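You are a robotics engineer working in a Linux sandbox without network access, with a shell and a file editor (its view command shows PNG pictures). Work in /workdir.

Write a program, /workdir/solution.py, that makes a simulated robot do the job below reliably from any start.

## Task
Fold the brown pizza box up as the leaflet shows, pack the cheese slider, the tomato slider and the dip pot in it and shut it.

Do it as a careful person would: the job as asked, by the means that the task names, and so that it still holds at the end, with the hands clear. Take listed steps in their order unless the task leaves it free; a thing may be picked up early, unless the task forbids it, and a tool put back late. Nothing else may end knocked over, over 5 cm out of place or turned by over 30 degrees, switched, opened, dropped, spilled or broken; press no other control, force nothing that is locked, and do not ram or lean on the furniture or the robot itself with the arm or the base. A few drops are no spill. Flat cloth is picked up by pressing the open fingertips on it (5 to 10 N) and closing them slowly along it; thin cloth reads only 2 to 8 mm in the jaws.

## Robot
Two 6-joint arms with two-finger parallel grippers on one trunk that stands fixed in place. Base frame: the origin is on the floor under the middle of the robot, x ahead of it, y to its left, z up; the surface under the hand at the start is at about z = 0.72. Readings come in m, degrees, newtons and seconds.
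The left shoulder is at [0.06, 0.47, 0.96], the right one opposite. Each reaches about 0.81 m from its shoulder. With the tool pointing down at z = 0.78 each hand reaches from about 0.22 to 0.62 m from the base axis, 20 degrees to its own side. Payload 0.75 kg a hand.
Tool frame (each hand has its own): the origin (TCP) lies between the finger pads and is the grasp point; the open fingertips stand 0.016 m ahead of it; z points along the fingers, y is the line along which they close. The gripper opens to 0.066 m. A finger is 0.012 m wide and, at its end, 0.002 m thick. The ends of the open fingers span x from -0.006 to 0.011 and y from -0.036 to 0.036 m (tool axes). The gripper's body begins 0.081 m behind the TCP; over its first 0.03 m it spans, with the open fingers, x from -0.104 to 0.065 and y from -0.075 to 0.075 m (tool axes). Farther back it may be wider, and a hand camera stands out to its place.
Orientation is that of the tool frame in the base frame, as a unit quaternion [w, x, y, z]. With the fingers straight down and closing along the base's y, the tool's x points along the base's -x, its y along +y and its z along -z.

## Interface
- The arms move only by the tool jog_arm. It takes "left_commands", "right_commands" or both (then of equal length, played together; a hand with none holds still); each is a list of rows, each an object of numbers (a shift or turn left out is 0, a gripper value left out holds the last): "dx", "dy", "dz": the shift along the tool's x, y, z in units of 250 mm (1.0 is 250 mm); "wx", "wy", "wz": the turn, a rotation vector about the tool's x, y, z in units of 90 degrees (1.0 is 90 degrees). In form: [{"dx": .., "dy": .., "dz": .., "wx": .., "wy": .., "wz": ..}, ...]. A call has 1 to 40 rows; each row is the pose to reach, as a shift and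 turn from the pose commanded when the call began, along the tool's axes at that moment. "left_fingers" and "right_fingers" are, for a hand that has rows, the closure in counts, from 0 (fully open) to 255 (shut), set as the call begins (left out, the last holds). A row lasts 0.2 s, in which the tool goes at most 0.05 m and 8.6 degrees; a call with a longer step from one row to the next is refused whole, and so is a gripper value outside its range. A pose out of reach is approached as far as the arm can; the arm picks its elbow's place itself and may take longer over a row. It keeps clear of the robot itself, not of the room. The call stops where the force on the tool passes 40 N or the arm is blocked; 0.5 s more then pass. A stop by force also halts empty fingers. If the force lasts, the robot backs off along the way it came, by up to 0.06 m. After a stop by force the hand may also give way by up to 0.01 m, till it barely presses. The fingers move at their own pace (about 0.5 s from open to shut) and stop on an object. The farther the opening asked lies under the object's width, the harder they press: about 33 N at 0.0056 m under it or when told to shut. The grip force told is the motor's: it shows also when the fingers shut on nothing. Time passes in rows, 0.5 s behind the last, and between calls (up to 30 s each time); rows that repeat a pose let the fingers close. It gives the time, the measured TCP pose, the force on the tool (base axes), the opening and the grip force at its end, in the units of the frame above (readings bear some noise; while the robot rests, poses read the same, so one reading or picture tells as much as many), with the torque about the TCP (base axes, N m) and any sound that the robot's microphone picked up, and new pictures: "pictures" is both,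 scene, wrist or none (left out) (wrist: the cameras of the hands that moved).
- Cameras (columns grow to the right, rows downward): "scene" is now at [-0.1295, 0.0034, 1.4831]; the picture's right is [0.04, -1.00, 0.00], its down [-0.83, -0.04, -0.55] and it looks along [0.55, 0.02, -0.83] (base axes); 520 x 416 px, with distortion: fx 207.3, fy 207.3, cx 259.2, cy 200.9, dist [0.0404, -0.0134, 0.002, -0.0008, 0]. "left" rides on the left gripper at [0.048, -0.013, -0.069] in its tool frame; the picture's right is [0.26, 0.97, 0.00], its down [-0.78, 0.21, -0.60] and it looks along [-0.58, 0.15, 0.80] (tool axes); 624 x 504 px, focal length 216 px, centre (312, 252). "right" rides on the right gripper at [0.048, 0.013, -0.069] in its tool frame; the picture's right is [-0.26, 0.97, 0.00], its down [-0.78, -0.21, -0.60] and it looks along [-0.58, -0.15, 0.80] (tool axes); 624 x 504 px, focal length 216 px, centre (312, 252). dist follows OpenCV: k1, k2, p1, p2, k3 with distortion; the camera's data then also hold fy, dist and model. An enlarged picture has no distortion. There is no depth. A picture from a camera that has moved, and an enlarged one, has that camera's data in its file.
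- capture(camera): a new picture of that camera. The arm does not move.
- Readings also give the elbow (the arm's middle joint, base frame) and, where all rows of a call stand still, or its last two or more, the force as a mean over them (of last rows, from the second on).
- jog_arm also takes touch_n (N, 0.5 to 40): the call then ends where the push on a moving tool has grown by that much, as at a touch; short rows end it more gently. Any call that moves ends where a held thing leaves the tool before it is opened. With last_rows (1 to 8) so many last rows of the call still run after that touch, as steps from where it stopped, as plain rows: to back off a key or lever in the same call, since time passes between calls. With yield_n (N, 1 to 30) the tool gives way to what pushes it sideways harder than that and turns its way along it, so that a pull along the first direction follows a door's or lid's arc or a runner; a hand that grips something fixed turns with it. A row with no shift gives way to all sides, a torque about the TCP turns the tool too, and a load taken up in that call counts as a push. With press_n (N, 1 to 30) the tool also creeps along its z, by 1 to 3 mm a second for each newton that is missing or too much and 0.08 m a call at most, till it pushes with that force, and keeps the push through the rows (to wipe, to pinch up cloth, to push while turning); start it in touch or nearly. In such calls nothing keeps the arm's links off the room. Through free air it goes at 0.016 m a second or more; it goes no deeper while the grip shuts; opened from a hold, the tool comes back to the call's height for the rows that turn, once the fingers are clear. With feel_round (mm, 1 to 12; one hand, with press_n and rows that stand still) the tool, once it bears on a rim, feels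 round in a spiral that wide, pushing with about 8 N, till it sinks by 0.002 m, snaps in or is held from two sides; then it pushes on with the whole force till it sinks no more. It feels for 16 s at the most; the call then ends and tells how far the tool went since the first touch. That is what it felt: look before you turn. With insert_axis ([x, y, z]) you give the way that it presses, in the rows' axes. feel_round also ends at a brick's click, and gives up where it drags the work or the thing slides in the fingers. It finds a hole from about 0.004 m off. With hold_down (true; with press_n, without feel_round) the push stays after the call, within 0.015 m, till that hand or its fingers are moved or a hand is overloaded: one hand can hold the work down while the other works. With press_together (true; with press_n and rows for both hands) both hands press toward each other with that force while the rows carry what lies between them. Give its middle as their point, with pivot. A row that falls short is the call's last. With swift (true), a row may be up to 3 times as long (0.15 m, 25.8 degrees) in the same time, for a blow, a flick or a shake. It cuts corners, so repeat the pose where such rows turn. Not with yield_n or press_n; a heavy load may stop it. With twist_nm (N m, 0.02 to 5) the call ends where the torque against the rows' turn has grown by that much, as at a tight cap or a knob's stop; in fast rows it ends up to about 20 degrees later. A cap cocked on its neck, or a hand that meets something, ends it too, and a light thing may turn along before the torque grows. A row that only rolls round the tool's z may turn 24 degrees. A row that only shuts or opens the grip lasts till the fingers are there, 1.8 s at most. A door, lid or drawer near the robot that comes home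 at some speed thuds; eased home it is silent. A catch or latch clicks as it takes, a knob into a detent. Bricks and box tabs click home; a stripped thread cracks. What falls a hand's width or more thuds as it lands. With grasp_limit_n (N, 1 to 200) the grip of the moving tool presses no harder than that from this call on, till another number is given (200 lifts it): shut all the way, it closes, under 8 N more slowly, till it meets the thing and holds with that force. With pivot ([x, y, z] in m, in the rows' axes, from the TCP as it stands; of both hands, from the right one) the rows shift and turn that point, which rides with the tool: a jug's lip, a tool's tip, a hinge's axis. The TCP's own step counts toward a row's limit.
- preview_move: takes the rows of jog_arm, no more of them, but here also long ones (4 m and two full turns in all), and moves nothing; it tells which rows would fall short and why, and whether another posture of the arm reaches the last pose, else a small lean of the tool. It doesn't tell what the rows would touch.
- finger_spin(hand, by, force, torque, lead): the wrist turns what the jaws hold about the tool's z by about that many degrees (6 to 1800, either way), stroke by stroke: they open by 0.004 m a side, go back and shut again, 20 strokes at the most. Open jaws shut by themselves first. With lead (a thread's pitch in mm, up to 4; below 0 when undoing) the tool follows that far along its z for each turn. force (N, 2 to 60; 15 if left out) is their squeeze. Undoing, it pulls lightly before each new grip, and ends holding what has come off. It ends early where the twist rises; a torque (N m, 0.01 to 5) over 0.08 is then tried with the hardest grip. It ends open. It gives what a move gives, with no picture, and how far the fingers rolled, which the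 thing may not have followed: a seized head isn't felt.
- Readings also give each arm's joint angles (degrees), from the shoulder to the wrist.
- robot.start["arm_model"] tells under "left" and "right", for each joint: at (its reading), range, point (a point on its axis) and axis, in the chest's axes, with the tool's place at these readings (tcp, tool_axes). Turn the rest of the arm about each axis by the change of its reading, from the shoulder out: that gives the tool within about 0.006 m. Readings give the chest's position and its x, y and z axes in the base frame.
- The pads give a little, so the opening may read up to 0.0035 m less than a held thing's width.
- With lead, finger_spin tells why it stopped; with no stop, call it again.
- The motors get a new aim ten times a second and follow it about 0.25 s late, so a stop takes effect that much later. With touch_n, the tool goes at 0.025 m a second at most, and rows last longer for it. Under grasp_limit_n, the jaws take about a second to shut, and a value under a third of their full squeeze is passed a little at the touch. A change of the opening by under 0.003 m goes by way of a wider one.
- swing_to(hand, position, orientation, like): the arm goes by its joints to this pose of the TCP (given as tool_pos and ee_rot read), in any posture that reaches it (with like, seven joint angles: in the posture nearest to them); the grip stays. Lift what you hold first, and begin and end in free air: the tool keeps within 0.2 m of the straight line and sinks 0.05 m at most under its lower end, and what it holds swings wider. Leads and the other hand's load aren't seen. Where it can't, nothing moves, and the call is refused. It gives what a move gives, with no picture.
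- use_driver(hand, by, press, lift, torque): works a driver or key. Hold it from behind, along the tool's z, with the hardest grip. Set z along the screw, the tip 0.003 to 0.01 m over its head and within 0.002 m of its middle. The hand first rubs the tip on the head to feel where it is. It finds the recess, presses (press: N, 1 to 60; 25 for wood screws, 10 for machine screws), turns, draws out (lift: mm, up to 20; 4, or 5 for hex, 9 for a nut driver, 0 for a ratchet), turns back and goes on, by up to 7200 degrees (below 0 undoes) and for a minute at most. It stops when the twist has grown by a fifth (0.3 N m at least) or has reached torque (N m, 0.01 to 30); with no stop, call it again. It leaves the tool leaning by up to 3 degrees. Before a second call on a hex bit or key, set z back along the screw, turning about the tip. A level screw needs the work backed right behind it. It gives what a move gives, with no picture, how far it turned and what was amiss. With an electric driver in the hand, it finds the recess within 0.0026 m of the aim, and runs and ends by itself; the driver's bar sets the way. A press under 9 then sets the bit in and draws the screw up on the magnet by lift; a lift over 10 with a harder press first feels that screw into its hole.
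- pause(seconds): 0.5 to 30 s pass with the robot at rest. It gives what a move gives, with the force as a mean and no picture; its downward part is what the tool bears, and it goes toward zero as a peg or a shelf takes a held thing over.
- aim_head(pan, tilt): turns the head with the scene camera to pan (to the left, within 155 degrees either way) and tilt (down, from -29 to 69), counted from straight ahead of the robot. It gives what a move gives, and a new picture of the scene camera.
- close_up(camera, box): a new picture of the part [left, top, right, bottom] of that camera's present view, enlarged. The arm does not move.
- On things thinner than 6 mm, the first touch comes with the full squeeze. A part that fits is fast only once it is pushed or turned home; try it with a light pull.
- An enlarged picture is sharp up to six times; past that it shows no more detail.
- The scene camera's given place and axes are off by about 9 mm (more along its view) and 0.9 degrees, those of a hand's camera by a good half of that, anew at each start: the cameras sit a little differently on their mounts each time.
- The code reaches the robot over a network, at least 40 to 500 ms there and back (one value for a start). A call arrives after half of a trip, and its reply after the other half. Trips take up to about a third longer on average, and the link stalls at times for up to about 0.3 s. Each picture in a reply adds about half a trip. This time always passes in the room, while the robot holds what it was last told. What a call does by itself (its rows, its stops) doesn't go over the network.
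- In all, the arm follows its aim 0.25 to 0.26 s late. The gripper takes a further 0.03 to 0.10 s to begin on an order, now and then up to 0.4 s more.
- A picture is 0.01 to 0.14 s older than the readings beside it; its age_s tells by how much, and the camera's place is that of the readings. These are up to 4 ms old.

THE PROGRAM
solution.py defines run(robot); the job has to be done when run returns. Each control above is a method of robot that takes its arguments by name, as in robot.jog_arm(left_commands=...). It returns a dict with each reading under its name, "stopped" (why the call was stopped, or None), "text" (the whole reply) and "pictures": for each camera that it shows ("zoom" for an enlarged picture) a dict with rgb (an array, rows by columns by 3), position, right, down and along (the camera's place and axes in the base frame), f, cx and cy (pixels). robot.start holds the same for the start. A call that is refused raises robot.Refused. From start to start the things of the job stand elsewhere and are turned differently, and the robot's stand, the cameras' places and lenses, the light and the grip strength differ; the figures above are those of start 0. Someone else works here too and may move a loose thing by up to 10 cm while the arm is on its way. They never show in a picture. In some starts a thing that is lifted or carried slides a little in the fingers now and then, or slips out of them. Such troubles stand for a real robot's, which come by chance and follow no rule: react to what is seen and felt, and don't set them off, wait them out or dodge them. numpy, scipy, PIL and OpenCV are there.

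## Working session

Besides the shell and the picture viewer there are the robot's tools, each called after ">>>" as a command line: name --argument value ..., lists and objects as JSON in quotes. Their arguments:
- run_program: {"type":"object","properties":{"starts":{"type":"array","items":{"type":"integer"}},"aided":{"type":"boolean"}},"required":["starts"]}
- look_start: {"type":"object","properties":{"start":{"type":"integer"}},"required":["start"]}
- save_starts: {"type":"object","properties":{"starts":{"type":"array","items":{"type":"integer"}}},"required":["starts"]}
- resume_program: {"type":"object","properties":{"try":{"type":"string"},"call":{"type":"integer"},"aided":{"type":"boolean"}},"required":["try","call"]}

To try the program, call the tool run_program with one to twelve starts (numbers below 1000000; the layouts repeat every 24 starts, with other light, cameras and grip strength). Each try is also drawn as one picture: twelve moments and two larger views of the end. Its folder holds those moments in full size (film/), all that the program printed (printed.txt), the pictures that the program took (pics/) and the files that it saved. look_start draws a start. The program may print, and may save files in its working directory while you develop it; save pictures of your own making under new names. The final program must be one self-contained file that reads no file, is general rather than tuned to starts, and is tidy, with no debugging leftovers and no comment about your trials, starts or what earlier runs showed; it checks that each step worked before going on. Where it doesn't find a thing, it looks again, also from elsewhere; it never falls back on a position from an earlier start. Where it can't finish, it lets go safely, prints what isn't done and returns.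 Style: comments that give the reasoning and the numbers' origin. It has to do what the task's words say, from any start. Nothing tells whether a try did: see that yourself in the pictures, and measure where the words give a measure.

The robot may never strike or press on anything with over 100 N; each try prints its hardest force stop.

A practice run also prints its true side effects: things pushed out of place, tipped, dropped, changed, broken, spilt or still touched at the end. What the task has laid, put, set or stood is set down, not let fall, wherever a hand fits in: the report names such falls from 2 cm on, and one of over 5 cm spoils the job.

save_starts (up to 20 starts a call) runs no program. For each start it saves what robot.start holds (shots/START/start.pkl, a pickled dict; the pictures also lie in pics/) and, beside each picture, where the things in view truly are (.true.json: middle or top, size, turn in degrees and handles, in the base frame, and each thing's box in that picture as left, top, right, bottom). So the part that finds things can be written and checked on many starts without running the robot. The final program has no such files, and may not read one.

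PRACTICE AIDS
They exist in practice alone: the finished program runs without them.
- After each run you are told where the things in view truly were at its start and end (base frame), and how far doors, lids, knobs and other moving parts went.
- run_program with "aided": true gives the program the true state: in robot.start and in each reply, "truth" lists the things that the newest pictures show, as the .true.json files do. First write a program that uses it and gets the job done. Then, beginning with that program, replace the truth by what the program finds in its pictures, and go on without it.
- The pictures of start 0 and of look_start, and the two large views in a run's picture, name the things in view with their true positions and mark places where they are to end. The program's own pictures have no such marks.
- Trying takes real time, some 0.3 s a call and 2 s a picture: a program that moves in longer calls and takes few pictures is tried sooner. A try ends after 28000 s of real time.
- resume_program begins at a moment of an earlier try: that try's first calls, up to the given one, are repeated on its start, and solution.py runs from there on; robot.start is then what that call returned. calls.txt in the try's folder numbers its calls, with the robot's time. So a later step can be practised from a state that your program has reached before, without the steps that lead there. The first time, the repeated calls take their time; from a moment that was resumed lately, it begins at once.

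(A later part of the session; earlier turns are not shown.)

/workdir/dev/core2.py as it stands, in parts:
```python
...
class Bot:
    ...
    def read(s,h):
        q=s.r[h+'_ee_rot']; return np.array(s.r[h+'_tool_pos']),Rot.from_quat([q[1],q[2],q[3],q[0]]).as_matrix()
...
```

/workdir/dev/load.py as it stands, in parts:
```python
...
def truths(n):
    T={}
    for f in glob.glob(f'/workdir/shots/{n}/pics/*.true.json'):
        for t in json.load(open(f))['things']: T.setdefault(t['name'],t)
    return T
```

>>> resume_program --try "047_start20" --call 266 --aided true

```text
start 20: the program ran to its end; ended at 838 s after 119 calls; force stops 2, the hardest at 41 N; side effects: none; picture: runs/048_start20/film.png
truly, at the start (base frame, m): brown pizza box middle [0.327, -0.247, 0.721], turned 114.0 degrees; cheese slider middle [0.594, 0.038, 0.745], turned -45.0 degrees; brown pizza box inside top [0.325, -0.247, 0.723], turned 114.0 degrees; tomato slider middle [0.656, 0.101, 0.745], turned -5.0 degrees; dip pot middle [0.532, -0.024, 0.738], turned -45.0 degrees; brown pizza box front wall middle [0.436, -0.199, 0.721], turned to -0.0 degrees (shut 90.0, open 0.0); brown pizza box wall top middle [0.464, -0.186, 0.721], turned to -0.0 degrees (shut 90.0, open 0.0); brown pizza box right front ear middle [0.384, -0.086, 0.721], turned to -0.0 degrees (shut 90.0, open 0.0); brown pizza box right side middle [0.276, -0.133, 0.721], turned to 0.0 degrees (shut 90.0, open 0.0); brown pizza box inner wall middle [0.492, -0.174, 0.721], turned to -0.0 degrees (shut 90.0, open 0.0); brown pizza box left front ear middle [0.484, -0.313, 0.721], turned to -0.0 degrees (shut 90.0, open 0.0); brown pizza box left side middle [0.377, -0.36,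 0.721], turned to 0.0 degrees (shut 90.0, open 0.0); brown pizza box back wall middle [0.217, -0.295, 0.721], turned to -0.0 degrees (shut 90.0, open 0.0); brown pizza box left back ear middle [0.269, -0.408, 0.721], turned to 0.0 degrees (shut 90.0, open 0.0); order tray middle [0.594, 0.038, 0.724], turned -45.0 degrees; pizza box leaflet middle [0.449, -0.538, 0.853], turned -141.0 degrees
truly, at the end (base frame, m): brown pizza box middle [0.519, -0.065, 0.772], turned 138.0 degrees; cheese slider middle [0.595, 0.039, 0.745], turned -45.0 degrees; brown pizza box inside top [0.517, -0.067, 0.772], turned 138.0 degrees; tomato slider middle [0.657, 0.101, 0.745], turned -5.0 degrees; brown pizza box left lid wing middle [0.439, -0.291, 0.743], turned to 94.8 degrees (shut 90.0, open 0.0); brown pizza box right lid wing middle [0.287, -0.156, 0.723], turned to 4.5 degrees (shut 90.0, open 0.0); brown pizza box lid middle [0.374, -0.228, 0.722], turned to -0.7 degrees (shut 90.0, open 0.0); brown pizza box lid flap middle [0.32, -0.289, 0.744], turned to 103.1 degrees (shut 90.0, open 0.0); brown pizza box right back ear middle [0.409, -0.087, 0.747], turned to 89.9 degrees (shut 90.0, open 0.0); brown pizza box back wall middle [0.45, -0.143, 0.722], turned to 34.0 degrees (shut 90.0, open 0.0); brown pizza box left back ear middle [0.51, -0.177, 0.747], turned to 89.9 degrees (shut 90.0, open 0.0); brown pizza box right side middle [0.436, -0.012, 0.795], turned to 88.6 degrees (shut 90.0, open 0.0); brown pizza box left side middle [0.581, -0.141, 0.795], turned to 88.7 degrees (shut 90.0, open 0.0); brown pizza box wall top middle [0.547, -0.033, 0.867], turned to 78.1 degrees (shut 90.0, open 0.0); brown pizza box inner wall middle [0.555, -0.024, 0.843],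 turned to 101.0 degrees (shut 90.0, open 0.0); brown pizza box front wall middle [0.559, -0.019, 0.846], turned to 89.6 degrees (shut 90.0, open 0.0)
truly, parts that move: brown pizza box front wall turns from 90 (shut) to 0 (open) degrees: -0 at the start, -0 to 91 on the way, 89.6 at the end; brown pizza box wall top turns from 90 (shut) to 0 (open) degrees: -0 at the start, -0 to 96.9 on the way, 78.1 at the end; brown pizza box right front ear turns from 90 (shut) to 0 (open) degrees: -0 at the start, -0 to 96.7 on the way, 89.6 at the end; brown pizza box right side turns from 90 (shut) to 0 (open) degrees: 0 at the start, 0 to 90 on the way, 88.6 at the end; brown pizza box inner wall turns from 90 (shut) to 0 (open) degrees: -0 at the start, -0 to 109.9 on the way, 101 at the end; brown pizza box left front ear turns from 90 (shut) to 0 (open) degrees: -0 at the start, -0 to 100 on the way, 89.6 at the end; brown pizza box left side turns from 90 (shut) to 0 (open) degrees: 0 at the start, 0 to 90 on the way, 88.7 at the end; brown pizza box back wall turns from 90 (shut) to 0 (open) degrees: -0 at the start, -0 to 90.5 on the way, 34 at the end
Failed to fold the flap (stopped in row 8 (right hand): the force on the tool passed its limit at 41 N (the readings are from after the stop); the commanded pose is now the measured one), looking again.
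Failed to fold the wing+ (stopped in row 22 (left hand): the force on the tool passed its limit at 40 N (the readings are from after the stop); the commanded pose is now the measured one), looking again.
Failed to fold the wing+ (there is no room for both hands), looking again.
Failed to fold the wing+ (there is no room for both hands), looking again.
Failed to fold the wing+ (there is no room for both hands), looking again.
```

```bash
cd /workdir; cut -c1-170 $(ls -d runs/*|tail -1)/log.txt | grep -v "^ *\(File\|~\|\^\)"
```

```text
266 hold 26 right
271   pinch r tip [90 2 19] err [2 -1 0] ff [0 0 0] F [2 -1 5] gap 8.3 grip 22.6
273   ('back wall', 'lid', 'back ear+', 'side+', 'side-', 'front wall', 'inner wall') r tip [102 -14 181] err [3 1 3] ff [0 0 0] F [1 -1 3] gap 9.2 grip 22.8
280    T look [495.4 -17.5  46.2]  BE+=90 BE-=90 BW=35 FE+=90 FE-=90 FW=90 IW=104 L=-1 S+=89 S-=90 WT=75 W+=1
280 STATE up t=610
280 team 83 apart 51: r 29 at [-248 -124] z [-25 27] | l 24 at [-228 63] z [-18 -43]
287   wing- r tip [-244 -112 27] err [-1 -2 -2] ff [-0 9 -3] F [3 -17 1] gap 43.5 grip 7.0
292   wing- r tip [-248 -44 26] err [0 5 -3] ff [0 5 -6] F [1 -5 5] gap 41.2 grip 2.0
298    T look [496.1 -18.6  45.9]  BE+=90 BE-=90 BW=34 FE+=90 FE-=90 FW=90 IW=102 L=-1 S+=89 S-=89 WT=77 W+=1 W-=95
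298 STATE wing- t=658
298 team 44 apart 47: r 18 at [-356 -32] z [28 36] | l -4 at [-200 -12] z [-10 -77]
305   flap r tip [-327 -40 34] err [13 -4 4] ff [9 -0 -3] F [-1 0 -2] gap 40.5 grip 0.0
309 | stopped in row 8 (right hand): the force on the tool passed its limit at 41 N (the readings are from after the stop); the commanded pose is now the measured one
309 miss fold the flap stopped in row 8 (right hand): the force on the tool passed its limit at 41 N (the readings are from after the stop); the commanded pose is now the
313    T look [497.6 -15.   46.3]  BE-=90 BW=34 FE+=90 FW=90 IW=102 L=-1 S+=89 S-=89 WT=77 W+=1 W-=95
313 team 56 apart 53: r 20 at [-356 -32] z [26 26] | l 6 at [-180 -12] z [-10 -62]
320   flap r tip [-342 -37 28] err [-2 -0 -2] ff [9 -0 -3] F [-14 -2 -1] gap 42.6 grip 4.7
325   flap r tip [-270 -34 18] err [-2 -2 -1] ff [2 -0 -8] F [-6 -0 10] gap 39.9 grip 0.1
331    T look [497.9 -14.2  46.1]  BE+=90 BE-=90 BW=34 F=103 FE+=90 FE-=90 FW=90 IW=102 L=-1 S+=89 S-=89 WT=77 W+=1 W-=95
331 STATE flap t=732
331 hold 30 right
335   pinch r tip [41 -12 125] err [-1 -4 0] ff [0 0 0] F [-9 -0 0] gap 8.8 grip 12.7
341    T look [523.7 -40.4  43.2] dz 3 BE+=90 BE-=90 BW=34 F=103 FE+=90 FE-=90 FW=90 IW=101 L=-1 S+=89 S-=89 WT=78 W+=1 W-=95
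341 team 73 apart 33: l 13 at [-216 124] z [-23 -29] | r 30 at [-196 -28] z [14 28]
349   wing+ l tip [-209 116 17] err [3 6 -12] ff [0 -9 -3] F [-3 8 -6] gap 41.9 grip 3.5
354   wing+ l tip [-199 51 25] err [17 -0 -9] ff [0 -5 -6] F [2 7 2] gap 40.0 grip 0.1
360    T look [523.6 -41.5  44.3]  BE+=90 BE-=90 BW=34 F=103 FE+=90 FE-=90 IW=101 L=-1 S+=89 S-=89 WT=78 W-=95
360 team 76 apart 30: l 15 at [-216 124] z [-24 -26] | r 31 at [-236 -28] z [2 11]
367   wing+ l tip [-210 116 16] err [1 6 -12] ff [-0 -9 -3] F [-1 14 -3] gap 42.7 grip 6.3
372 | stopped in row 22 (left hand): the force on the tool passed its limit at 40 N (the readings are from after the stop); the commanded pose is now the measured one
372 miss fold the wing+ stopped in row 22 (left hand): the force on the tool passed its limit at 40 N (the readings are from after the stop); the commanded pose is now th
376    T look [526.7 -53.2  48.2]  BE+=90 BE-=90 BW=34 F=103 FE+=90 FE-=90 IW=101 L=-1 S+=89 S-=89 WT=78 W+=4 W-=95
376 team none
376 miss fold the wing+ there is no room for both hands
379    T look [526.7 -53.2  48.2]  BE+=90 BE-=90 BW=34 F=103 FE+=90 FE-=90 IW=101 L=-1 S+=89 S-=89 WT=78 W+=4 W-=95
379 team none
379 miss fold the wing+ there is no room for both hands
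382    T look [526.7 -53.2  48.2]  BE+=90 BE-=90 BW=34 F=103 FE+=90 FE-=90 IW=101 L=-1 S+=89 S-=89 WT=78 W+=4 W-=95
382 team none
382 miss fold the wing+ there is no room for both hands
385    T look [526.7 -53.2  48.2]  BE+=90 BE-=90 BW=34 F=103 FE+=90 FE-=90 IW=101 L=-1 S+=89 S-=89 WT=78 W+=4 W-=95
385 Traceback (most recent call last):
    try: test(d)
    d.fold_lid()
    self.fold(name, rest, 6, self.raise_panel, dwell=10)
    self.insist(f'fold the {name}', lambda: self.box.angles[name] > rest - slack,
                lambda: how(name, rest, **options))
    raise GiveUp(f'could not {what}')
<run_path>.GiveUp: could not fold the wing+

385 END t=830
```

```bash
cd /workdir; grep -h -A1 "team" runs/03[4-8]_*/log.txt | grep -B1 "side[+-] . tip\|front wall . tip" | cut -c1-130 | head -50; grep -h "side[+-] . tip\|T look" runs/037_*/log.txt | cut -c1-120 | head -60
```

```text
76 team 75 apart 32: r 20 at [35 -140] z [-24 19] | l 25 at [15 58] z [-49 -39]
83   side- r tip [45 -84 27] err [5 40 -6] ff [-0 9 -4] F [3 -1 -2] gap 40.0 grip 0.1
--
94 team 77 apart 35: r 21 at [35 -140] z [-27 18] | l 27 at [55 59] z [-40 -31]
101   side- r tip [40 -122 30] err [0 2 -2] ff [0 9 -4] F [3 -14 -1] gap 41.9 grip 5.7
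--
122 team 76 apart 34: l 19 at [35 141] z [-24 -29] | r 27 at [15 -58] z [12 -6]
129   side+ l tip [64 112 39] err [24 -12 3] ff [-0 -9 -4] F [1 3 -1] gap 40.0 grip 0.0
--
140 team 79 apart 30: l 20 at [35 140] z [-25 -27] | r 29 at [15 -44] z [10 11]
147   side+ l tip [41 127 25] err [1 3 -10] ff [0 -9 -4] F [-1 13 -2] gap 41.1 grip 4.1
--
64 team 88 apart 44: r 31 at [-0 -140] z [24 25] | l 26 at [20 59] z [-32 -41]
71   side- r tip [-5 -90 29] err [-0 34 -5] ff [0 9 -4] F [3 -2 -4] gap 39.9 grip 0.1
--
82 team 86 apart 37: r 31 at [-0 -140] z [24 23] | l 26 at [20 44] z [-23 -42]
89   side- r tip [-6 -120 34] err [-1 4 1] ff [0 9 -4] F [0 -13 0] gap 41.6 grip 5.2
--
110 team 72 apart 30: l 15 at [35 141] z [-25 -36] | r 27 at [15 -24] z [28 15]
117   side+ l tip [48 128 24] err [8 3 -13] ff [0 -9 -4] F [-2 8 -6] gap 41.2 grip 3.4
--
128 team 67 apart 32: l 7 at [70 141] z [-26 -34] | r 30 at [90 -44] z [13 6]
135   side+ l tip [70 48 39] err [-0 4 4] ff [0 -3 -5] F [4 19 14] gap 40.1 grip 0.5
--
65 team 86 apart 44: r 30 at [-0 -140] z [24 25] | l 26 at [20 59] z [-29 -43]
72   side- r tip [-5 -122 33] err [-0 1 -1] ff [-0 9 -4] F [2 -14 -2] gap 42.4 grip 5.7
--
93 team 78 apart 35: l 20 at [35 140] z [-27 -27] | r 28 at [55 -44] z [1 12]
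100   side+ l tip [42 127 27] err [2 3 -8] ff [-0 -9 -4] F [-2 13 -2] gap 41.4 grip 3.5
51    T look [ 294.6 -199.5   53.5]  
63    T look [ 297.6 -194.4   51.7]  
76    T look [ 304.1 -191.7   49.1]  
83   side- r tip [45 -84 27] err [5 40 -6] ff [-0 9 -4] F [3 -1 -2] gap 40.0 grip 0.1
88   side- r tip [36 -31 34] err [1 13 -3] ff [0 3 -5] F [2 -2 2] gap 40.0 grip 0.1
94    T look [ 303.2 -192.    49. ]  
101   side- r tip [40 -122 30] err [0 2 -2] ff [0 9 -4] F [3 -14 -1] gap 41.9 grip 5.7
106   side- r tip [36 -48 40] err [1 -3 3] ff [-0 3 -5] F [-2 -7 12] gap 39.8 grip 0.0
112    T look [ 301.2 -192.6   48.1]  BE-=-11 FE-=-11 S-=86
122    T look [ 363.6 -225.4   41.8]  BE-=-11 FE-=-11 S-=85
129   side+ l tip [64 112 39] err [24 -12 3] ff [-0 -9 -4] F [1 3 -1] gap 40.0 grip 0.0
134   side+ l tip [43 47 31] err [8 1 -8] ff [-0 -3 -5] F [2 8 2] gap 40.0 grip 0.0
140    T look [ 363.8 -225.4   41.9]  BE-=-11 FE-=-11 S+=1 S-=85
147   side+ l tip [41 127 25] err [1 3 -10] ff [0 -9 -4] F [-1 13 -2] gap 41.1 grip 4.1
152   side+ l tip [35 46 38] err [0 2 1] ff [-0 -3 -5] F [4 19 12] gap 40.8 grip 2.4
158    T look [ 364.4 -225.4   41.6]  BE+=-14 BE-=-11 FE+=-14 FE-=-11 S+=88 S-=85
169    T look [ 380.  -232.8   39.3]  BE+=-14 BE-=-11 FE+=-14 FE-=-11 S+=88 S-=85
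184    T look [ 381.2 -232.6   39.9]  BE+=86 BE-=-11 FE+=-14 S+=88 S-=85
195    T look [ 318.3 -181.7   47.4]  BE+=86 BE-=-11 FE+=-14 FE-=-11 S+=88 S-=85
210    T look [ 319.6 -178.8   45.4]  BE+=86 BE-=-11 FE+=82 FE-=-11 S+=78 S-=85
225    T look [ 323.6 -180.2   46.9]  BE+=86 BE-=-11 FE+=82 FE-=87 S+=78 S-=85
240    T look [ 324.6 -180.4   46.9]  BE+=86 BE-=88 FE+=82 FE-=87 S-=86
250    T look [ 319.6 -180.    47.9]  BE+=86 BE-=88 FE+=82 FE-=87 S+=78 S-=85
267    T look [ 320.  -179.6   48.1]  BE+=86 BE-=88 FE+=84 FE-=87 FW=33 IW=4 S+=78 S-=85 WT=7
270    T look [ 320.  -179.6   48.1]  BE+=86 BE-=88 FE+=84 FE-=87 FW=33 IW=4 S+=78 S-=85 WT=7
52    T look [ 303.4 -190.4   51.2]  
64    T look [ 307.9 -190.5   46.4]  
71   side- r tip [-5 -90 29] err [-0 34 -5] ff [0 9 -4] F [3 -2 -4] gap 39.9 grip 0.1
76   side- r tip [-1 -36 32] err [-1 7 -3] ff [0 3 -5] F [1 -1 2] gap 39.9 grip 0.0
82    T look [ 307.3 -189.7   46.2]  S-=2
89   side- r tip [-6 -120 34] err [-1 4 1] ff [0 9 -4] F [0 -13 0] gap 41.6 grip 5.2
94   side- r tip [0 -43 36] err [0 -1 3] ff [0 3 -5] F [-7 -5 16] gap 39.7 grip 0.0
100    T look [ 307.5 -190.7   46.2]  BE-=-13 FE-=-13 S-=87
110    T look [ 365.5 -232.1   46. ]  BE-=-13 FE-=-13 S-=87
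117   side+ l tip [48 128 24] err [8 3 -13] ff [0 -9 -4] F [-2 8 -6] gap 41.2 grip 3.4
122   side+ l tip [33 43 39] err [-2 -1 2] ff [0 -3 -5] F [1 9 8] gap 39.9 grip 0.1
128    T look [ 373.4 -241.6   45.3]  BE+=-1 BE-=-13 FE+=-1 FE-=-13 S+=81 S-=86
135   side+ l tip [70 48 39] err [-0 4 4] ff [0 -3 -5] F [4 19 14] gap 40.1 grip 0.5
141    T look [ 373.9 -243.7   45.6]  BE+=-17 BE-=-12 FE+=-17 FE-=-13 S+=89 S-=86
151    T look [ 381.9 -207.7   47.3]  BE+=-17 BE-=-12 FE+=-17 FE-=-13 S+=88 S-=86
161    T look [ 382.5 -207.1   46.9]  BE+=-17 BE-=-12 FE+=-17 FE-=-13 S+=88 S-=86
176    T look [ 383.9 -208.4   47.4]  BE+=86 BE-=-12 FE+=-17 FW=-1 S+=86
186    T look [ 317.5 -186.7   43.7]  BE+=86 BE-=-12 FE+=-17 FE-=-12 S+=86 S-=86
201    T look [ 317.8 -186.    43.3]  BE+=86 BE-=-12 FE+=86 FE-=-12 S+=81 S-=86
216    T look [ 314.9 -184.1   42.6]  BE+=86 BE-=-12 FE+=86 FE-=87 S+=81 S-=87
231    T look [ 315.1 -184.1   42.7]  BE+=86 BE-=87 FE+=86 FE-=87 S-=86
241    T look [ 318.3 -181.7   50.3]  BE+=86 BE-=87 FE+=86 FE-=87 S+=81 S-=86
258    T look [ 318.3 -181.3   50.4]  BE+=86 BE-=87 FE+=86 FE-=87 FW=14 IW=1 S+=81 S-=86 WT=41
275    T look [ 319.6 -180.2   50.5]  BE+=86 BE-=87 FE+=86 FE-=87 FW=10 IW=1 S+=81 S-=86 WT=36
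52    T look [ 328.5 -200.5   32.9]  
65    T look [ 315.5 -189.    43.6]  
72   side- r tip [-5 -122 33] err [-0 1 -1] ff [-0 9 -4] F [2 -14 -2] gap 42.4 grip 5.7
77   side- r tip [1 -44 39] err [1 -1 4] ff [0 3 -5] F [-5 -5 15] gap 39.3 grip 0.2
83    T look [ 315.3 -189.6   43.2]  BE-=-13 FE-=-13 S-=87
93    T look [ 366.7 -226.4   42.9]  BE-=-13 FE-=-13 S-=86
100   side+ l tip [42 127 27] err [2 3 -8] ff [-0 -9 -4] F [-2 13 -2] gap 41.4 grip 3.5
105   side+ l tip [33 46 41] err [-2 1 3] ff [-0 -3 -5] F [3 18 12] gap 41.2 grip 1.5
111    T look [ 369.7 -230.6   44.3]  BE+=-10 BE-=-12 FE+=-10 FE-=-12 S+=86 S-=86
122    T look [ 385.7 -241.6   44.7]  BE+=-10 BE-=-12 FE+=-10 FE-=-12 S+=86 S-=86
138    T look [ 387.1 -242.    45.1]  BE+=87 BE-=-12 FE+=-10 S+=86
```

```bash
cd /workdir; cat src/e_vision.py; cat dev/dry.py dev/feas.py dev/shot.py dev/load.py dev/t1.py
```

```text
# ---------------------------------------------------------------- seeing

def sample(image, pixels):
    return map_coordinates(image, [pixels[..., 1] - 0.5, pixels[..., 0] - 0.5], order=1, mode='nearest')


def edge_samples(spacing=6.0):
    """Points along all panels' rims, on both faces: panel number, place in the flat blank, direction."""
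    found = []
    for number, panel in enumerate(PANELS.values()):
        corners = np.array(panel.corners, float)
        for a, b in zip(corners, np.roll(corners, -1, axis=0)):
            for d in np.arange(3, norm(b - a) - 2, spacing):
                found += [(number, *(a + unit(b - a) * d), z, *unit(b - a), 0) for z in (0, CARD)]
    found = np.array(found)
    return found[:, 0].astype(int), found[:, 1:4], found[:, 4:]


RIM_PANEL, RIM_POINT, RIM_RUN = edge_samples()


def rim_points(box, index=slice(None), shift=0.0):
    R, t = (np.array([getattr(slab, key) for slab in box.slabs.values()])[RIM_PANEL[index]] for key in 'Rt')
    return np.einsum('nij,nj->ni', R, RIM_POINT[index] + shift * RIM_RUN[index]) + t


def finger_outline():
    """Points and directions along the edges of the open fingers that the hand's camera sees against the room."""
    points, runs = [], []
    for s in (1, -1):
        near, far = np.array([8.2, s * (FULL_GAP / 2 + 1.5), TIP[2]]), np.array([-1.6, s * FULL_GAP / 2, TIP[2]])
        flank, face = np.array([0.2, s * 0.45, -1]), np.array([-0.35, s * 0.1, -1])
        for a, b in ((near + flank * 3, near + flank * 22), (far + [7.8, 0, 0], far + [1.5, 0, 0]),
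                     (far + face * 3, far + face * 30)):
            points += [a + (b - a) * f for f in np.linspace(0, 1, 8)]
            runs += [unit(b - a)] * 8
    return np.array(points), np.array(runs)


class View:
    """A picture, its camera, and the robot's own parts that may hide things in it."""

    def __init__(self, picture, arm, balls):
        self.arm, self.balls = arm, balls
        self.read = arm and arm.read
        self.told = (np.column_stack([picture[key] for key in ('right', 'down', 'along')]),
                     np.array(picture['position']) * 1000)
        self.R, self.eye = self.told
        self.focal = np.array([picture['f'], picture.get('fy', picture['f'])])
        self.centre = np.array([picture['cx'], picture['cy']])
        self.lens = picture.get('dist')
        self.rgb = cv2.GaussianBlur(picture['rgb'].astype(np.float32), (0, 0), 0.7)
        self.grey = self.rgb.mean(-1)
        # Red minus blue over the sum: tells brown card from the grey table whatever the shading.
        self.warmth = (self.rgb[..., 0] - self.rgb[..., 2]) / (self.rgb.sum(-1) + 30)

    def project(self, points, pose=None):
        R, eye = pose or (self.R, self.eye)
        d = (points - eye) @ R
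        p = d[..., :2] / np.maximum(d[..., 2:], 1e-3)
        if self.lens is not None:
            k1, k2, p1, p2, k3 = self.lens
            r2, xy = (p ** 2).sum(-1, keepdims=True), p.prod(-1, keepdims=True)
            p = p * (1 + k1 * r2 + k2 * r2 ** 2 + k3 * r2 ** 3) + 2 * xy * [p1, p2] + (r2 + 2 * p ** 2) * [p2, p1]
        return p * self.focal + self.centre

    def rays(self, pixels):
        p = (pixels - self.centre) / self.focal
        return unit(np.concatenate([p, np.ones_like(p[..., :1])], -1)) @ self.R.T

    def shows(self, points, border=8):
        """Whether points are in the picture and not behind the robot."""
        pixels, d = self.project(points), points - self.eye
        far, rays = norm(d), unit(d)
        seen = (pixels > border).all(-1) & (pixels < np.array(self.grey.shape[::-1]) - border).all(-1)
        seen &= (d @ self.R[:, 2] > 20) & (PLATE.range_along(self.eye, rays) > far)
        to_balls = self.balls - self.eye
        wide = np.tile(RADII, len(self.balls) // len(RADII)) + 4
        along = rays @ to_balls.T
        hit = (norm(to_balls) ** 2 - along ** 2 < wide ** 2) & (along > 0) & (along < far[..., None])
        return seen & ~(hit & (norm(to_balls) > wide + 8)).any(-1)

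    def card_range(self, box, pixels):
        rays = self.rays(pixels)
        return np.min([slab.range_along(self.eye, rays) for slab in box.solids()], axis=0)

    def outline(self, box):
        """Rim samples that should show against something other than card: numbers, pixels, outward normals."""
        index = np.flatnonzero(self.shows(rim_points(box)))
        pixels = self.project(rim_points(box, index))
        normals = unit(self.project(rim_points(box, index, 1.0)) - pixels + 1e-9)[:, ::-1] * [1, -1]
        plus, minus = (np.isfinite(self.card_range(box, pixels + normals * d)) for d in (0.8, -0.8))
        normals[plus] *= -1
        index, pixels, normals = (a[plus != minus] for a in (index, pixels, normals))
        open_beyond = np.isinf(self.card_range(box, pixels[:, None] + normals[:, None] * [[3], [7]])).all(1)
        return index[open_beyond], pixels[open_beyond], normals[open_beyond]

    def match(self, box, reach):
        """Where the outline really is, searched within 'reach' pixels: numbers, pixels, normals, share found."""
        index, pixels, normals = self.outline(box)
        steps = np.arange(-reach - 3, reach + 3.1, 0.5)
        line = pixels[:, None] + normals[:, None] * steps[:, None]
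        warmth, grey = sample(self.warmth, line), sample(self.grey, line)
        # A drop in warmth, but not onto the black of the robot.
        drop = (warmth[:, 4:-8] - warmth[:, 8:-4]) * (np.minimum(grey[:, :-12], grey[:, 12:]) > 45)
        best, rows = drop.argmax(1), np.arange(len(index))
        found = (drop[rows, best] > 0.04) & (best > 0) & (best < drop.shape[1] - 1)
        best = np.clip(best, 1, drop.shape[1] - 2)
        a, b, c = (drop[rows, best + k] for k in (-1, 0, 1))
        offset = steps[6:-6][best] + 0.5 * np.clip(0.5 * (a - c) / (a - 2 * b + c - 1e-9), -1, 1)
        return index[found], (pixels + normals * offset[:, None])[found], normals[found], len(index)

    def from_above(self, x, y, height):
        """The picture laid onto a level grid, and which cells it shows."""
        points = np.stack(np.broadcast_arrays(x[:, None], y, TABLE + height), -1)
        pixels = self.project(points).astype(np.float32) - 0.5
        return cv2.remap(self.rgb, pixels, None, cv2.INTER_LINEAR), self.shows(points, 2)


def match_fingers(view, grey, mount, reach):
    """Where the dark fingers' outline lies in the mean of a hand's pictures."""
    points, runs = finger_outline()
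    pixels = view.project(points, mount)
    normals = unit(view.project(points + runs * 0.1, mount) - pixels)[:, ::-1] * [1, -1]
    inside = np.c_[np.full(len(points), 2.0), np.sign(points[:, 1]) * (FULL_GAP / 2 + 6), np.full(len(points), -4.0)]
    normals *= np.sign(np.sum((pixels - view.project(inside, mount)) * normals, axis=1))[:, None]
    steps = np.arange(-reach - 1, reach + 1.01, 0.25)
    profile = sample(grey, pixels[:, None] + normals[:, None] * steps[:, None])
    rise = profile[:, 8:] - profile[:, :-8]
    weight = (np.maximum(rise - 0.6 * rise.max(1)[:, None], 0)
              * (abs(np.arange(rise.shape[1]) - rise.argmax(1)[:, None]) < 8))
    offset = weight @ steps[4:-4] / (weight.sum(1) + 1e-9)
    found = rise.max(1) > 20
    return points[found], (pixels + normals * offset[:, None])[found], normals[found]


def find_blank(view):
    """The flat blank's place in a scene picture, by sliding its shape over the card-coloured cells; or None."""
    cell = 4.0
    x, y = np.arange(0, 900, cell), np.arange(-700, 600, cell)
    rgb, shown = view.from_above(x, y, CARD)
    warmth = (rgb[..., 0] - rgb[..., 2]) / (rgb.sum(-1) + 30)
    shown &= rgb.mean(-1) > 60
    warmth -= np.percentile(warmth[shown], 35)          # the bare table sets the light's colour
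    vote = np.where((warmth > 0.055) & (warmth < 0.24), 1, -1).astype(np.float32) * shown
    best = 0, None
    for heading in range(0, 360, 3):
        shape = np.zeros((201, 201), np.uint8)
        for panel in PANELS.values():
            corners = np.array(panel.corners) @ rot(2, np.radians(heading))[:2, :2].T / cell + 100
            cv2.fillConvexPoly(shape, np.round(corners[:, ::-1]).astype(np.int32), 1)
        kernel = 2.0 * shape - cv2.dilate(shape, np.ones((11, 11)))     # card inside, none in a band around
        score = cv2.filter2D(vote, -1, kernel, borderType=cv2.BORDER_CONSTANT)
        i, j = np.unravel_index(score.argmax(), score.shape)
        if score[i, j] > best[0]:
            best = score[i, j], (x[i], y[j], heading)
    return Box(best[1]) if best[0] * cell ** 2 > 40000 else None      # a third of the blank's area at least


# How far off the calibration's unknowns may be: per arm six joints and the camera's turn and place, then
# the scene camera's turn and place.
ARM_DOUBT = np.r_[np.radians([1, 1, 1, 3, 2, 3]), np.radians([0.6] * 3), [5.0] * 3]
DOUBT = np.r_[ARM_DOUBT, ARM_DOUBT, np.radians([1.0] * 3), [9.0] * 3]


class Watcher(Mover):
    """Adds the cameras: calibration, and following the box through its folds."""

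    def __init__(self, robot):
        super().__init__(robot)
        self.errors = np.zeros(len(DOUBT))
        for arm in self.arms:
            (R, eye), (p, tool) = View(robot.start['pictures'][arm.name], arm, None).told, self.tool_reading(arm)
            arm.mount = Rotation.from_matrix(tool.T @ R).as_matrix(), (eye - p) @ tool

    def arm_errors(self, arm, errors):
        return errors[:12] if arm is self.left else errors[12:24]

    def mount(self, arm, errors):
        e = self.arm_errors(arm, errors)
        return turn(e[6:9]) @ arm.mount[0], arm.mount[1] + e[9:]

    def camera(self, view, errors):
        if view.arm is None:
            return turn(errors[24:27]) @ view.told[0], view.told[1] + errors[27:]
        tip, R = view.arm.pose(view.read + self.arm_errors(view.arm, errors)[:6])
        mount_R, mount_p = self.mount(view.arm, errors)
        return R @ mount_R, tip + R @ (mount_p - TIP)

    def view(self, picture, arm=None):
        view = View(picture, arm, np.concatenate([a.balls(a.measured()) for a in self.arms]))
        view.R, view.eye = self.camera(view, self.errors)
        return view

    def hand_view(self, arm):
        return self.view(self.robot.capture(camera=arm.name)['pictures'][arm.name], arm)

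    def scene_view(self):
        return self.view(self.robot.capture(camera='scene')['pictures']['scene'])

    def zoom_view(self, around, size=260):
        """An enlarged scene picture of about 'size' mm to each side of a point."""
        scene = self.scene
        middle, half = scene.project(around), size * scene.focal[0] / norm(around - scene.eye)
        limits = np.clip(np.r_[middle - [half, half * 0.8], middle + [half, half * 0.8]], 0,
                         np.tile(scene.grey.shape[::-1], 2))
        reply = self.robot.close_up(camera='scene', box=limits.astype(int).tolist())
        return self.view(reply['pictures']['zoom'])

    def fit(self, views, box, reaches, hinges=(), calibrate=False):
        """Fit the box's place, the named hinges and perhaps the calibration to the outlines in the views.

        Returns the box, the calibration and the share of the outline that lies within 2 pixels.
        """
        count = 3 + len(hinges)
        start = np.r_[box.place, [box.angles[name] for name in hinges], np.zeros(len(DOUBT) * calibrate)]
        doubt = np.r_[20, 20, 3, [10] * len(hinges), DOUBT[:len(DOUBT) * calibrate] / 2]
        x = np.r_[start[:count], self.errors[:len(DOUBT) * calibrate]]
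        hands = [[view for view in views if view.arm is arm] for arm in self.arms if calibrate]
        hands = [(group[0], np.mean([view.grey for view in group], axis=0)) for group in hands if group]

        def unpack(x):
            return (Box(x[:3], box.ground, box.angles | dict(zip(hinges, x[3:count]))),
                    x[count:] if calibrate else self.errors)

        def misses(x):
            guess, errors = unpack(x)
            points = rim_points(guess)
            out = [np.sum((view.project(points[index], self.camera(view, errors) if calibrate else None)
                           - pixels) * normals, axis=1) for view, (index, pixels, normals, _) in zip(views, rims)]
            out += [3 * np.sum((view.project(points, self.mount(view.arm, errors)) - pixels) * normals, axis=1)
                    for (view, _), (points, pixels, normals) in zip(hands, fingers)]
            return np.concatenate(out)

        for reach in reaches:
            guess, errors = unpack(x)
            for view in views:
                view.R, view.eye = self.camera(view, errors)
            rims = [view.match(guess, reach) for view in views]
            fingers = [match_fingers(view, grey, self.mount(view.arm, errors), reach) for view, grey in hands]
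            soft = max(0.7, reach / 5)
            for _ in range(4):      # Gauss-Newton with Cauchy weights, so that false edges count for little
                miss = misses(x)
                slopes = np.array([misses(x + step) - miss for step in np.diag(doubt * 1e-3)]).T / 1e-3
                weighted = slopes.T / (1 + (miss / soft) ** 2)
                x = x - doubt * np.linalg.solve(weighted @ slopes + np.eye(len(x)),
                                                weighted @ miss + (x - start) / doubt)
        matched = sum(len(rim[0]) for rim in rims)
        return *unpack(x), np.sum(abs(misses(x)[:matched]) < 2) / max(60, sum(rim[3] for rim in rims))

    def viewpoints(self, arm, count):
        """Poses with unlike wrist angles from which the hand's camera has the blank in the middle of its picture."""
        n = 3000
        tips = self.box.at(30, 0, 0) + self.rng.uniform([-120, -200, 110], [200, 260, 180], (n, 3))
        R = tilted(unit((arm.shoulder - self.box.at(0, 0)) * [1, 1, 0]), self.rng.uniform(-12, 48, n),
                   self.rng.uniform(-35, 35, n), self.rng.uniform(-180, 180, n))
        q = arm.solve(tips, R)
        eye, look = tips + R @ (arm.mount[1] - TIP), R @ unit([-0.25, 0, 0.95])
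        centred = eye + look * ((TABLE - eye[:, 2]) / look[:, 2])[:, None]
        q = q[(joint_room(q) > 5) & (look[:, 2] < -0.6) & (abs(q[:, 5]) < 2.3)
              & (norm(centred - self.box.at(45, 0)) < 75)]
        q = q[self.free_space(arm, q, FULL_GAP) > 45]
        if len(q) < count:
            raise GiveUp(f'the {arm.name} camera cannot get a look at the blank')
        chosen = [abs(q - arm.q).max(1).argmin()]
        while len(chosen) < count:
            chosen.append(norm((q[:, None] - q[chosen]) * [2, 1, 1, 1, 1, 0.5]).min(1).argmax())
        q = q[chosen][np.argsort(q[chosen, 5])]
        return zip(*arm.pose(q if abs(q[0, 5] - arm.q[5]) < abs(q[-1, 5] - arm.q[5]) else q[::-1]))

    def calibrate(self):
        """The readings are degrees off, the work needs millimetres: use the blank as a calibration target."""
        views = [self.zoom_view(self.box.at(0, 0))]
        for arm in self.arms:
            for tip, R in self.viewpoints(arm, 6):
                self.fly(arm, tip, R)
                self.move(arm, rest=1)
                views.append(self.hand_view(arm))
            self.park(arm)
        self.box, self.errors, share = self.fit(views, self.box, (40, 28, 18, 10, 5, 3, 3), calibrate=True)
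        for arm in self.arms:
            arm.offsets = self.arm_errors(arm, self.errors)[:6]
            self.settle(arm)
        return share


# kinematic dry run of solution.py on a layout: dry.py layout
import sys,os,glob,json
exec(compile(open('/workdir/solution.py').read(),'/workdir/solution.py','exec'))
os.makedirs('/tmp/dry',exist_ok=True); os.chdir('/tmp/dry')
class Fake:
    Refused=RuntimeError
    def __init__(s,n): s.start=pickle.load(open(f'/workdir/shots/{n}/start.pkl','rb'))
    def pause(s,**k): return s.start
class Dry(Dev):
    t=0
    def say(s,*a): print(*a)
    def take(s,r):
        if getattr(s,'reply',None) is None: super().take(r)
    def play(s,paths,gaps=None,**k):
        for a,g in (gaps or {}).items(): a.gap=g
        n=max(map(len,paths.values())); s.t+=0.2*n+0.9
        B={a:a.balls(np.array([q for q,_ in (paths[a]+paths[a][-1:]*n)[:n]] if a in paths else [a.q]*n)) for a in s.arms}
        c=min(clearance(B[a],s.room()).min() for a in paths); m=arm_to_arm(*B.values()).min()
        if not min(c,m)>8: print('   CLOSE room %.0f arms %.0f'%(c,m),[a.name for a in paths],sys._getframe(2).f_code.co_name,sys._getframe(3).f_code.co_name)
        for a,p in paths.items(): a.q,a.force=p[-1]; a.read=a.q
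    def look(s,angles={}): s.box=s.box.folded(angles); s.t+=2
    def show(s,*a): pass
    def trace(s,arm,name,ways,**k): s.move(arm,*ways,**k)
    def opening(s,a): return 3
    def peek(s,*a,**k): return s.box
    def save(s,n): print('--',n,'t=%.0f'%s.t,'cpu %.0f'%time.process_time())
    def hand_view(s,a): pass
    def zoom_view(s,*a): pass
    def begin(s):
        s.box=Box([*np.array(T['brown pizza box']['centre'][:2])*1000,T['brown pizza box']['yaw']-90]); s.things=known_things(T)
        for arm in s.arms:
            for tip,R in s.viewpoints(arm,6): s.fly(arm,tip,R)
            s.park(arm)
        s.save('cal')
for n in map(int,sys.argv[1:]):
    T={}
    for f in glob.glob(f'/workdir/shots/{n}/pics/*.true.json'):
        for t in json.load(open(f))['things']: T.setdefault(t['name'],t)
    print('== layout',n); d=Dry(Fake(n))
    try: test(d)
    except GiveUp as e: print('GIVEUP',e)
exec(open('/workdir/dev/load.py').read())
TOP=[v for k,v in list(globals().items()) if isinstance(v,type) and issubclass(v,Mover)][-1]
def AB(a,b,h=45): return np.array([(a+b)/2**.5,(a-b)/2**.5,h])
class F(TOP):
    def note(s,w,*a): s.noted=a
def mk(n=0):
    f=F(Still(n)); T=truths(n); src=open('/workdir/dev/harness.py').read(); exec(src[src.index('def known_things'):src.index('class Dev')],globals()); f.things=known_things(T); return f
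def why(f,arm,tips,R,gap,boxes,touched=()):
    q=arm.solve(np.array(tips),np.array(R)); o=[]
    for k,(qq,b) in enumerate(zip(q,boxes)):
        if not np.isfinite(qq).all(): o.append('unreach'); continue
        B=arm.balls(qq,gap); d={n:s.distance(B)-RADII for n,s in dict(f.things,plate=PLATE).items()}
        for n,s in b.slabs.items(): x=s.distance(B)-RADII; x[:FINGER_COUNT]+=999 if n in touched else 10; x[:2]=999; d[n]=x
        n=min(d,key=lambda n:d[n].min()); o.append(f"q{np.degrees(qq[[1,3,4,5]]).round().astype(int).tolist()} {n}#{d[n].argmin()}:{d[n].min():.0f}")
    return ' | '.join(o)
exec(open('/workdir/dev/feas.py').read())
def shots(run,state=None):
    """list of (name, View, record) of a run, pictures matched to the harness' records in order"""
    run=glob.glob(f'/workdir/runs/{run}*')[0]; S=pickle.load(open(run+'/shots.pkl','rb')); files=sorted(glob.glob(run+'/pics/*.png'),key=lambda f:int(f.split('/')[-1].split('_')[0]))
    meta=[(f,json.load(open(f[:-4]+'.json'))) for f in files if os.path.exists(f[:-4]+'.json')]; w=F(Still(1)); out=[]; k=0
    st=sorted(glob.glob(run+'/state_*.pkl')) or [state]
    if st[0]:
        for a,d in zip(w.arms,pickle.load(open(st[0],'rb'))['arms']): a.mount=d['mount']
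    for r in S:
        j=next((j for j in range(k,len(meta)) if np.allclose(meta[j][1]['position'],r['pic']['position'],atol=3e-4) and abs(meta[j][1]['f']-r['pic']['f'])<0.6 and np.allclose(meta[j][1]['along'],r['pic']['along'],atol=2e-3) and abs(meta[j][1]['cx']-r['pic']['cx'])<1),None)
        if j is None: continue
        k=j+1; w.errors=r['errors']
        for a,q,g in zip(w.arms,r['read'],r['gaps']): a.read,a.gap,a.offsets=q,g,w.arm_errors(a,w.errors)[:6]
        out.append((meta[j][0].split('/')[-1][:-4],w.view(dict(r['pic'],rgb=np.array(Image.open(meta[j][0]).convert('RGB'))),{'left':w.left,'right':w.right}.get(r['arm'])),r))
    return w,out
def draw(view,lines,out=None,s=2,col=(0,255,0),im=None):
    if im is None: im=cv2.resize(view.rgb.astype(np.uint8),None,fx=s,fy=s,interpolation=cv2.INTER_CUBIC)
    for L in lines:
        P=np.concatenate([np.linspace(a,b,20) for a,b in zip(L,L[1:])]); P=P[(P-view.eye)@view.R[:,2]>10]
        if len(P): cv2.polylines(im,[np.clip((view.project(P)*s-.5)*8,-1e6,1e6).astype(np.int32)],False,col,1,cv2.LINE_AA,3)
    if out: Image.fromarray(im).save(out)
    return im
def wire(box): return [sl.world(np.c_[np.r_[sl.corners,sl.corners[:1]],np.full(len(sl.corners)+1,CARD)]) for sl in box.slabs.values()]
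import os
import glob,pickle,json,sys,time
_src=''.join(open(f).read() for f in sorted(glob.glob('/workdir/src/[a-y]_*.py')))
open('/tmp/all.py','w').write(_src); exec(compile(_src,'/tmp/all.py','exec'))
np.set_printoptions(precision=1,suppress=True,linewidth=170)
from PIL import Image
class Still:
    def __init__(s,n): s.start=pickle.load(open(f'/workdir/shots/{n}/start.pkl','rb'))
def truths(n):
    T={}
    for f in glob.glob(f'/workdir/shots/{n}/pics/*.true.json'):
        for t in json.load(open(f))['things']: T.setdefault(t['name'],t)
    return T
def test(d):
    if not STATE: d.begin()
    d.fold_sides(); d.save('sides')
    d.fold_ears(); d.save('ears'); d.fine=5
    d.fold_front(); d.save('front'); d.fine=2
    d.insist('raise the back wall', lambda: d.box.angles['back wall'] > 35, d.rock_up, 1)
    d.save('up'); d.fine=0
    d.fold_lid()
    d.insist('set down', lambda: d.box.ground=='base', d.rock_down, 1)
    d.save('down')
```

```bash
cd /workdir; cat > /tmp/it.py <<'E'
exec(open('/workdir/dev/feas.py').read())
for n in range(24):
    T=truths(n); o=[]
    for k in('cheese slider','tomato slider','dip pot'):
        if k not in T: o.append(k[:3]+' ?'); continue
        c=np.array(T[k]['centre'])*1000; o.append('%s a%.0f b%.0f L%.0f R%.0f'%(k[:3],(c[0]+c[1])/2**.5,(c[0]-c[1])/2**.5,np.hypot(c[0]-60,c[1]-470),np.hypot(c[0]-60,c[1]+470)))
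    t=T['order tray']; c=np.array(t['centre'])*1000; l=T.get('pizza box leaflet'); 
    print(n,' | '.join(o),'tray a%.0f b%.0f %.0f'%((c[0]+c[1])/2**.5,(c[0]-c[1])/2**.5,t['yaw']), l and 'leaf a%.0f b%.0f'%((l['centre'][0]+l['centre'][1])*707,(l['centre'][0]-l['centre'][1])*707))
print({k:v for k,v in T.items() if 'slider' in k or 'pot' in k or 'tray' in k or 'leaf' in k})
E
python3 /tmp/it.py
```

```text
0 che a390 b405 L695 R680 | tom a403 b318 L609 R695 | dip a377 b493 L783 R677 tray a390 b405 36 leaf a-67 b691
1 che a450 b313 L607 R742 | tom a363 b325 L615 R655 | dip a537 b300 L612 R831 tray a450 b313 143 leaf a-73 b648
2 che a535 b307 L618 R827 | tom a544 b220 L537 R848 | dip a526 b395 L701 R816 tray a535 b307 39 None
3 che a547 b298 L613 R841 | tom a501 b224 L529 R805 | dip a593 b374 L699 R883 tray a547 b298 77 None
4 che a484 b358 L657 R774 | tom a396 b368 L658 R686 | dip a571 b349 L668 R861 tray a484 b358 141 leaf a-4 b702Traceback (most recent call last):
  File "/tmp/it.py", line 7, in <module>
    t=T['order tray']; c=np.array(t['centre'])*1000; l=T.get('pizza box leaflet');
      ~^^^^^^^^^^^^^^
KeyError: 'order tray'
```

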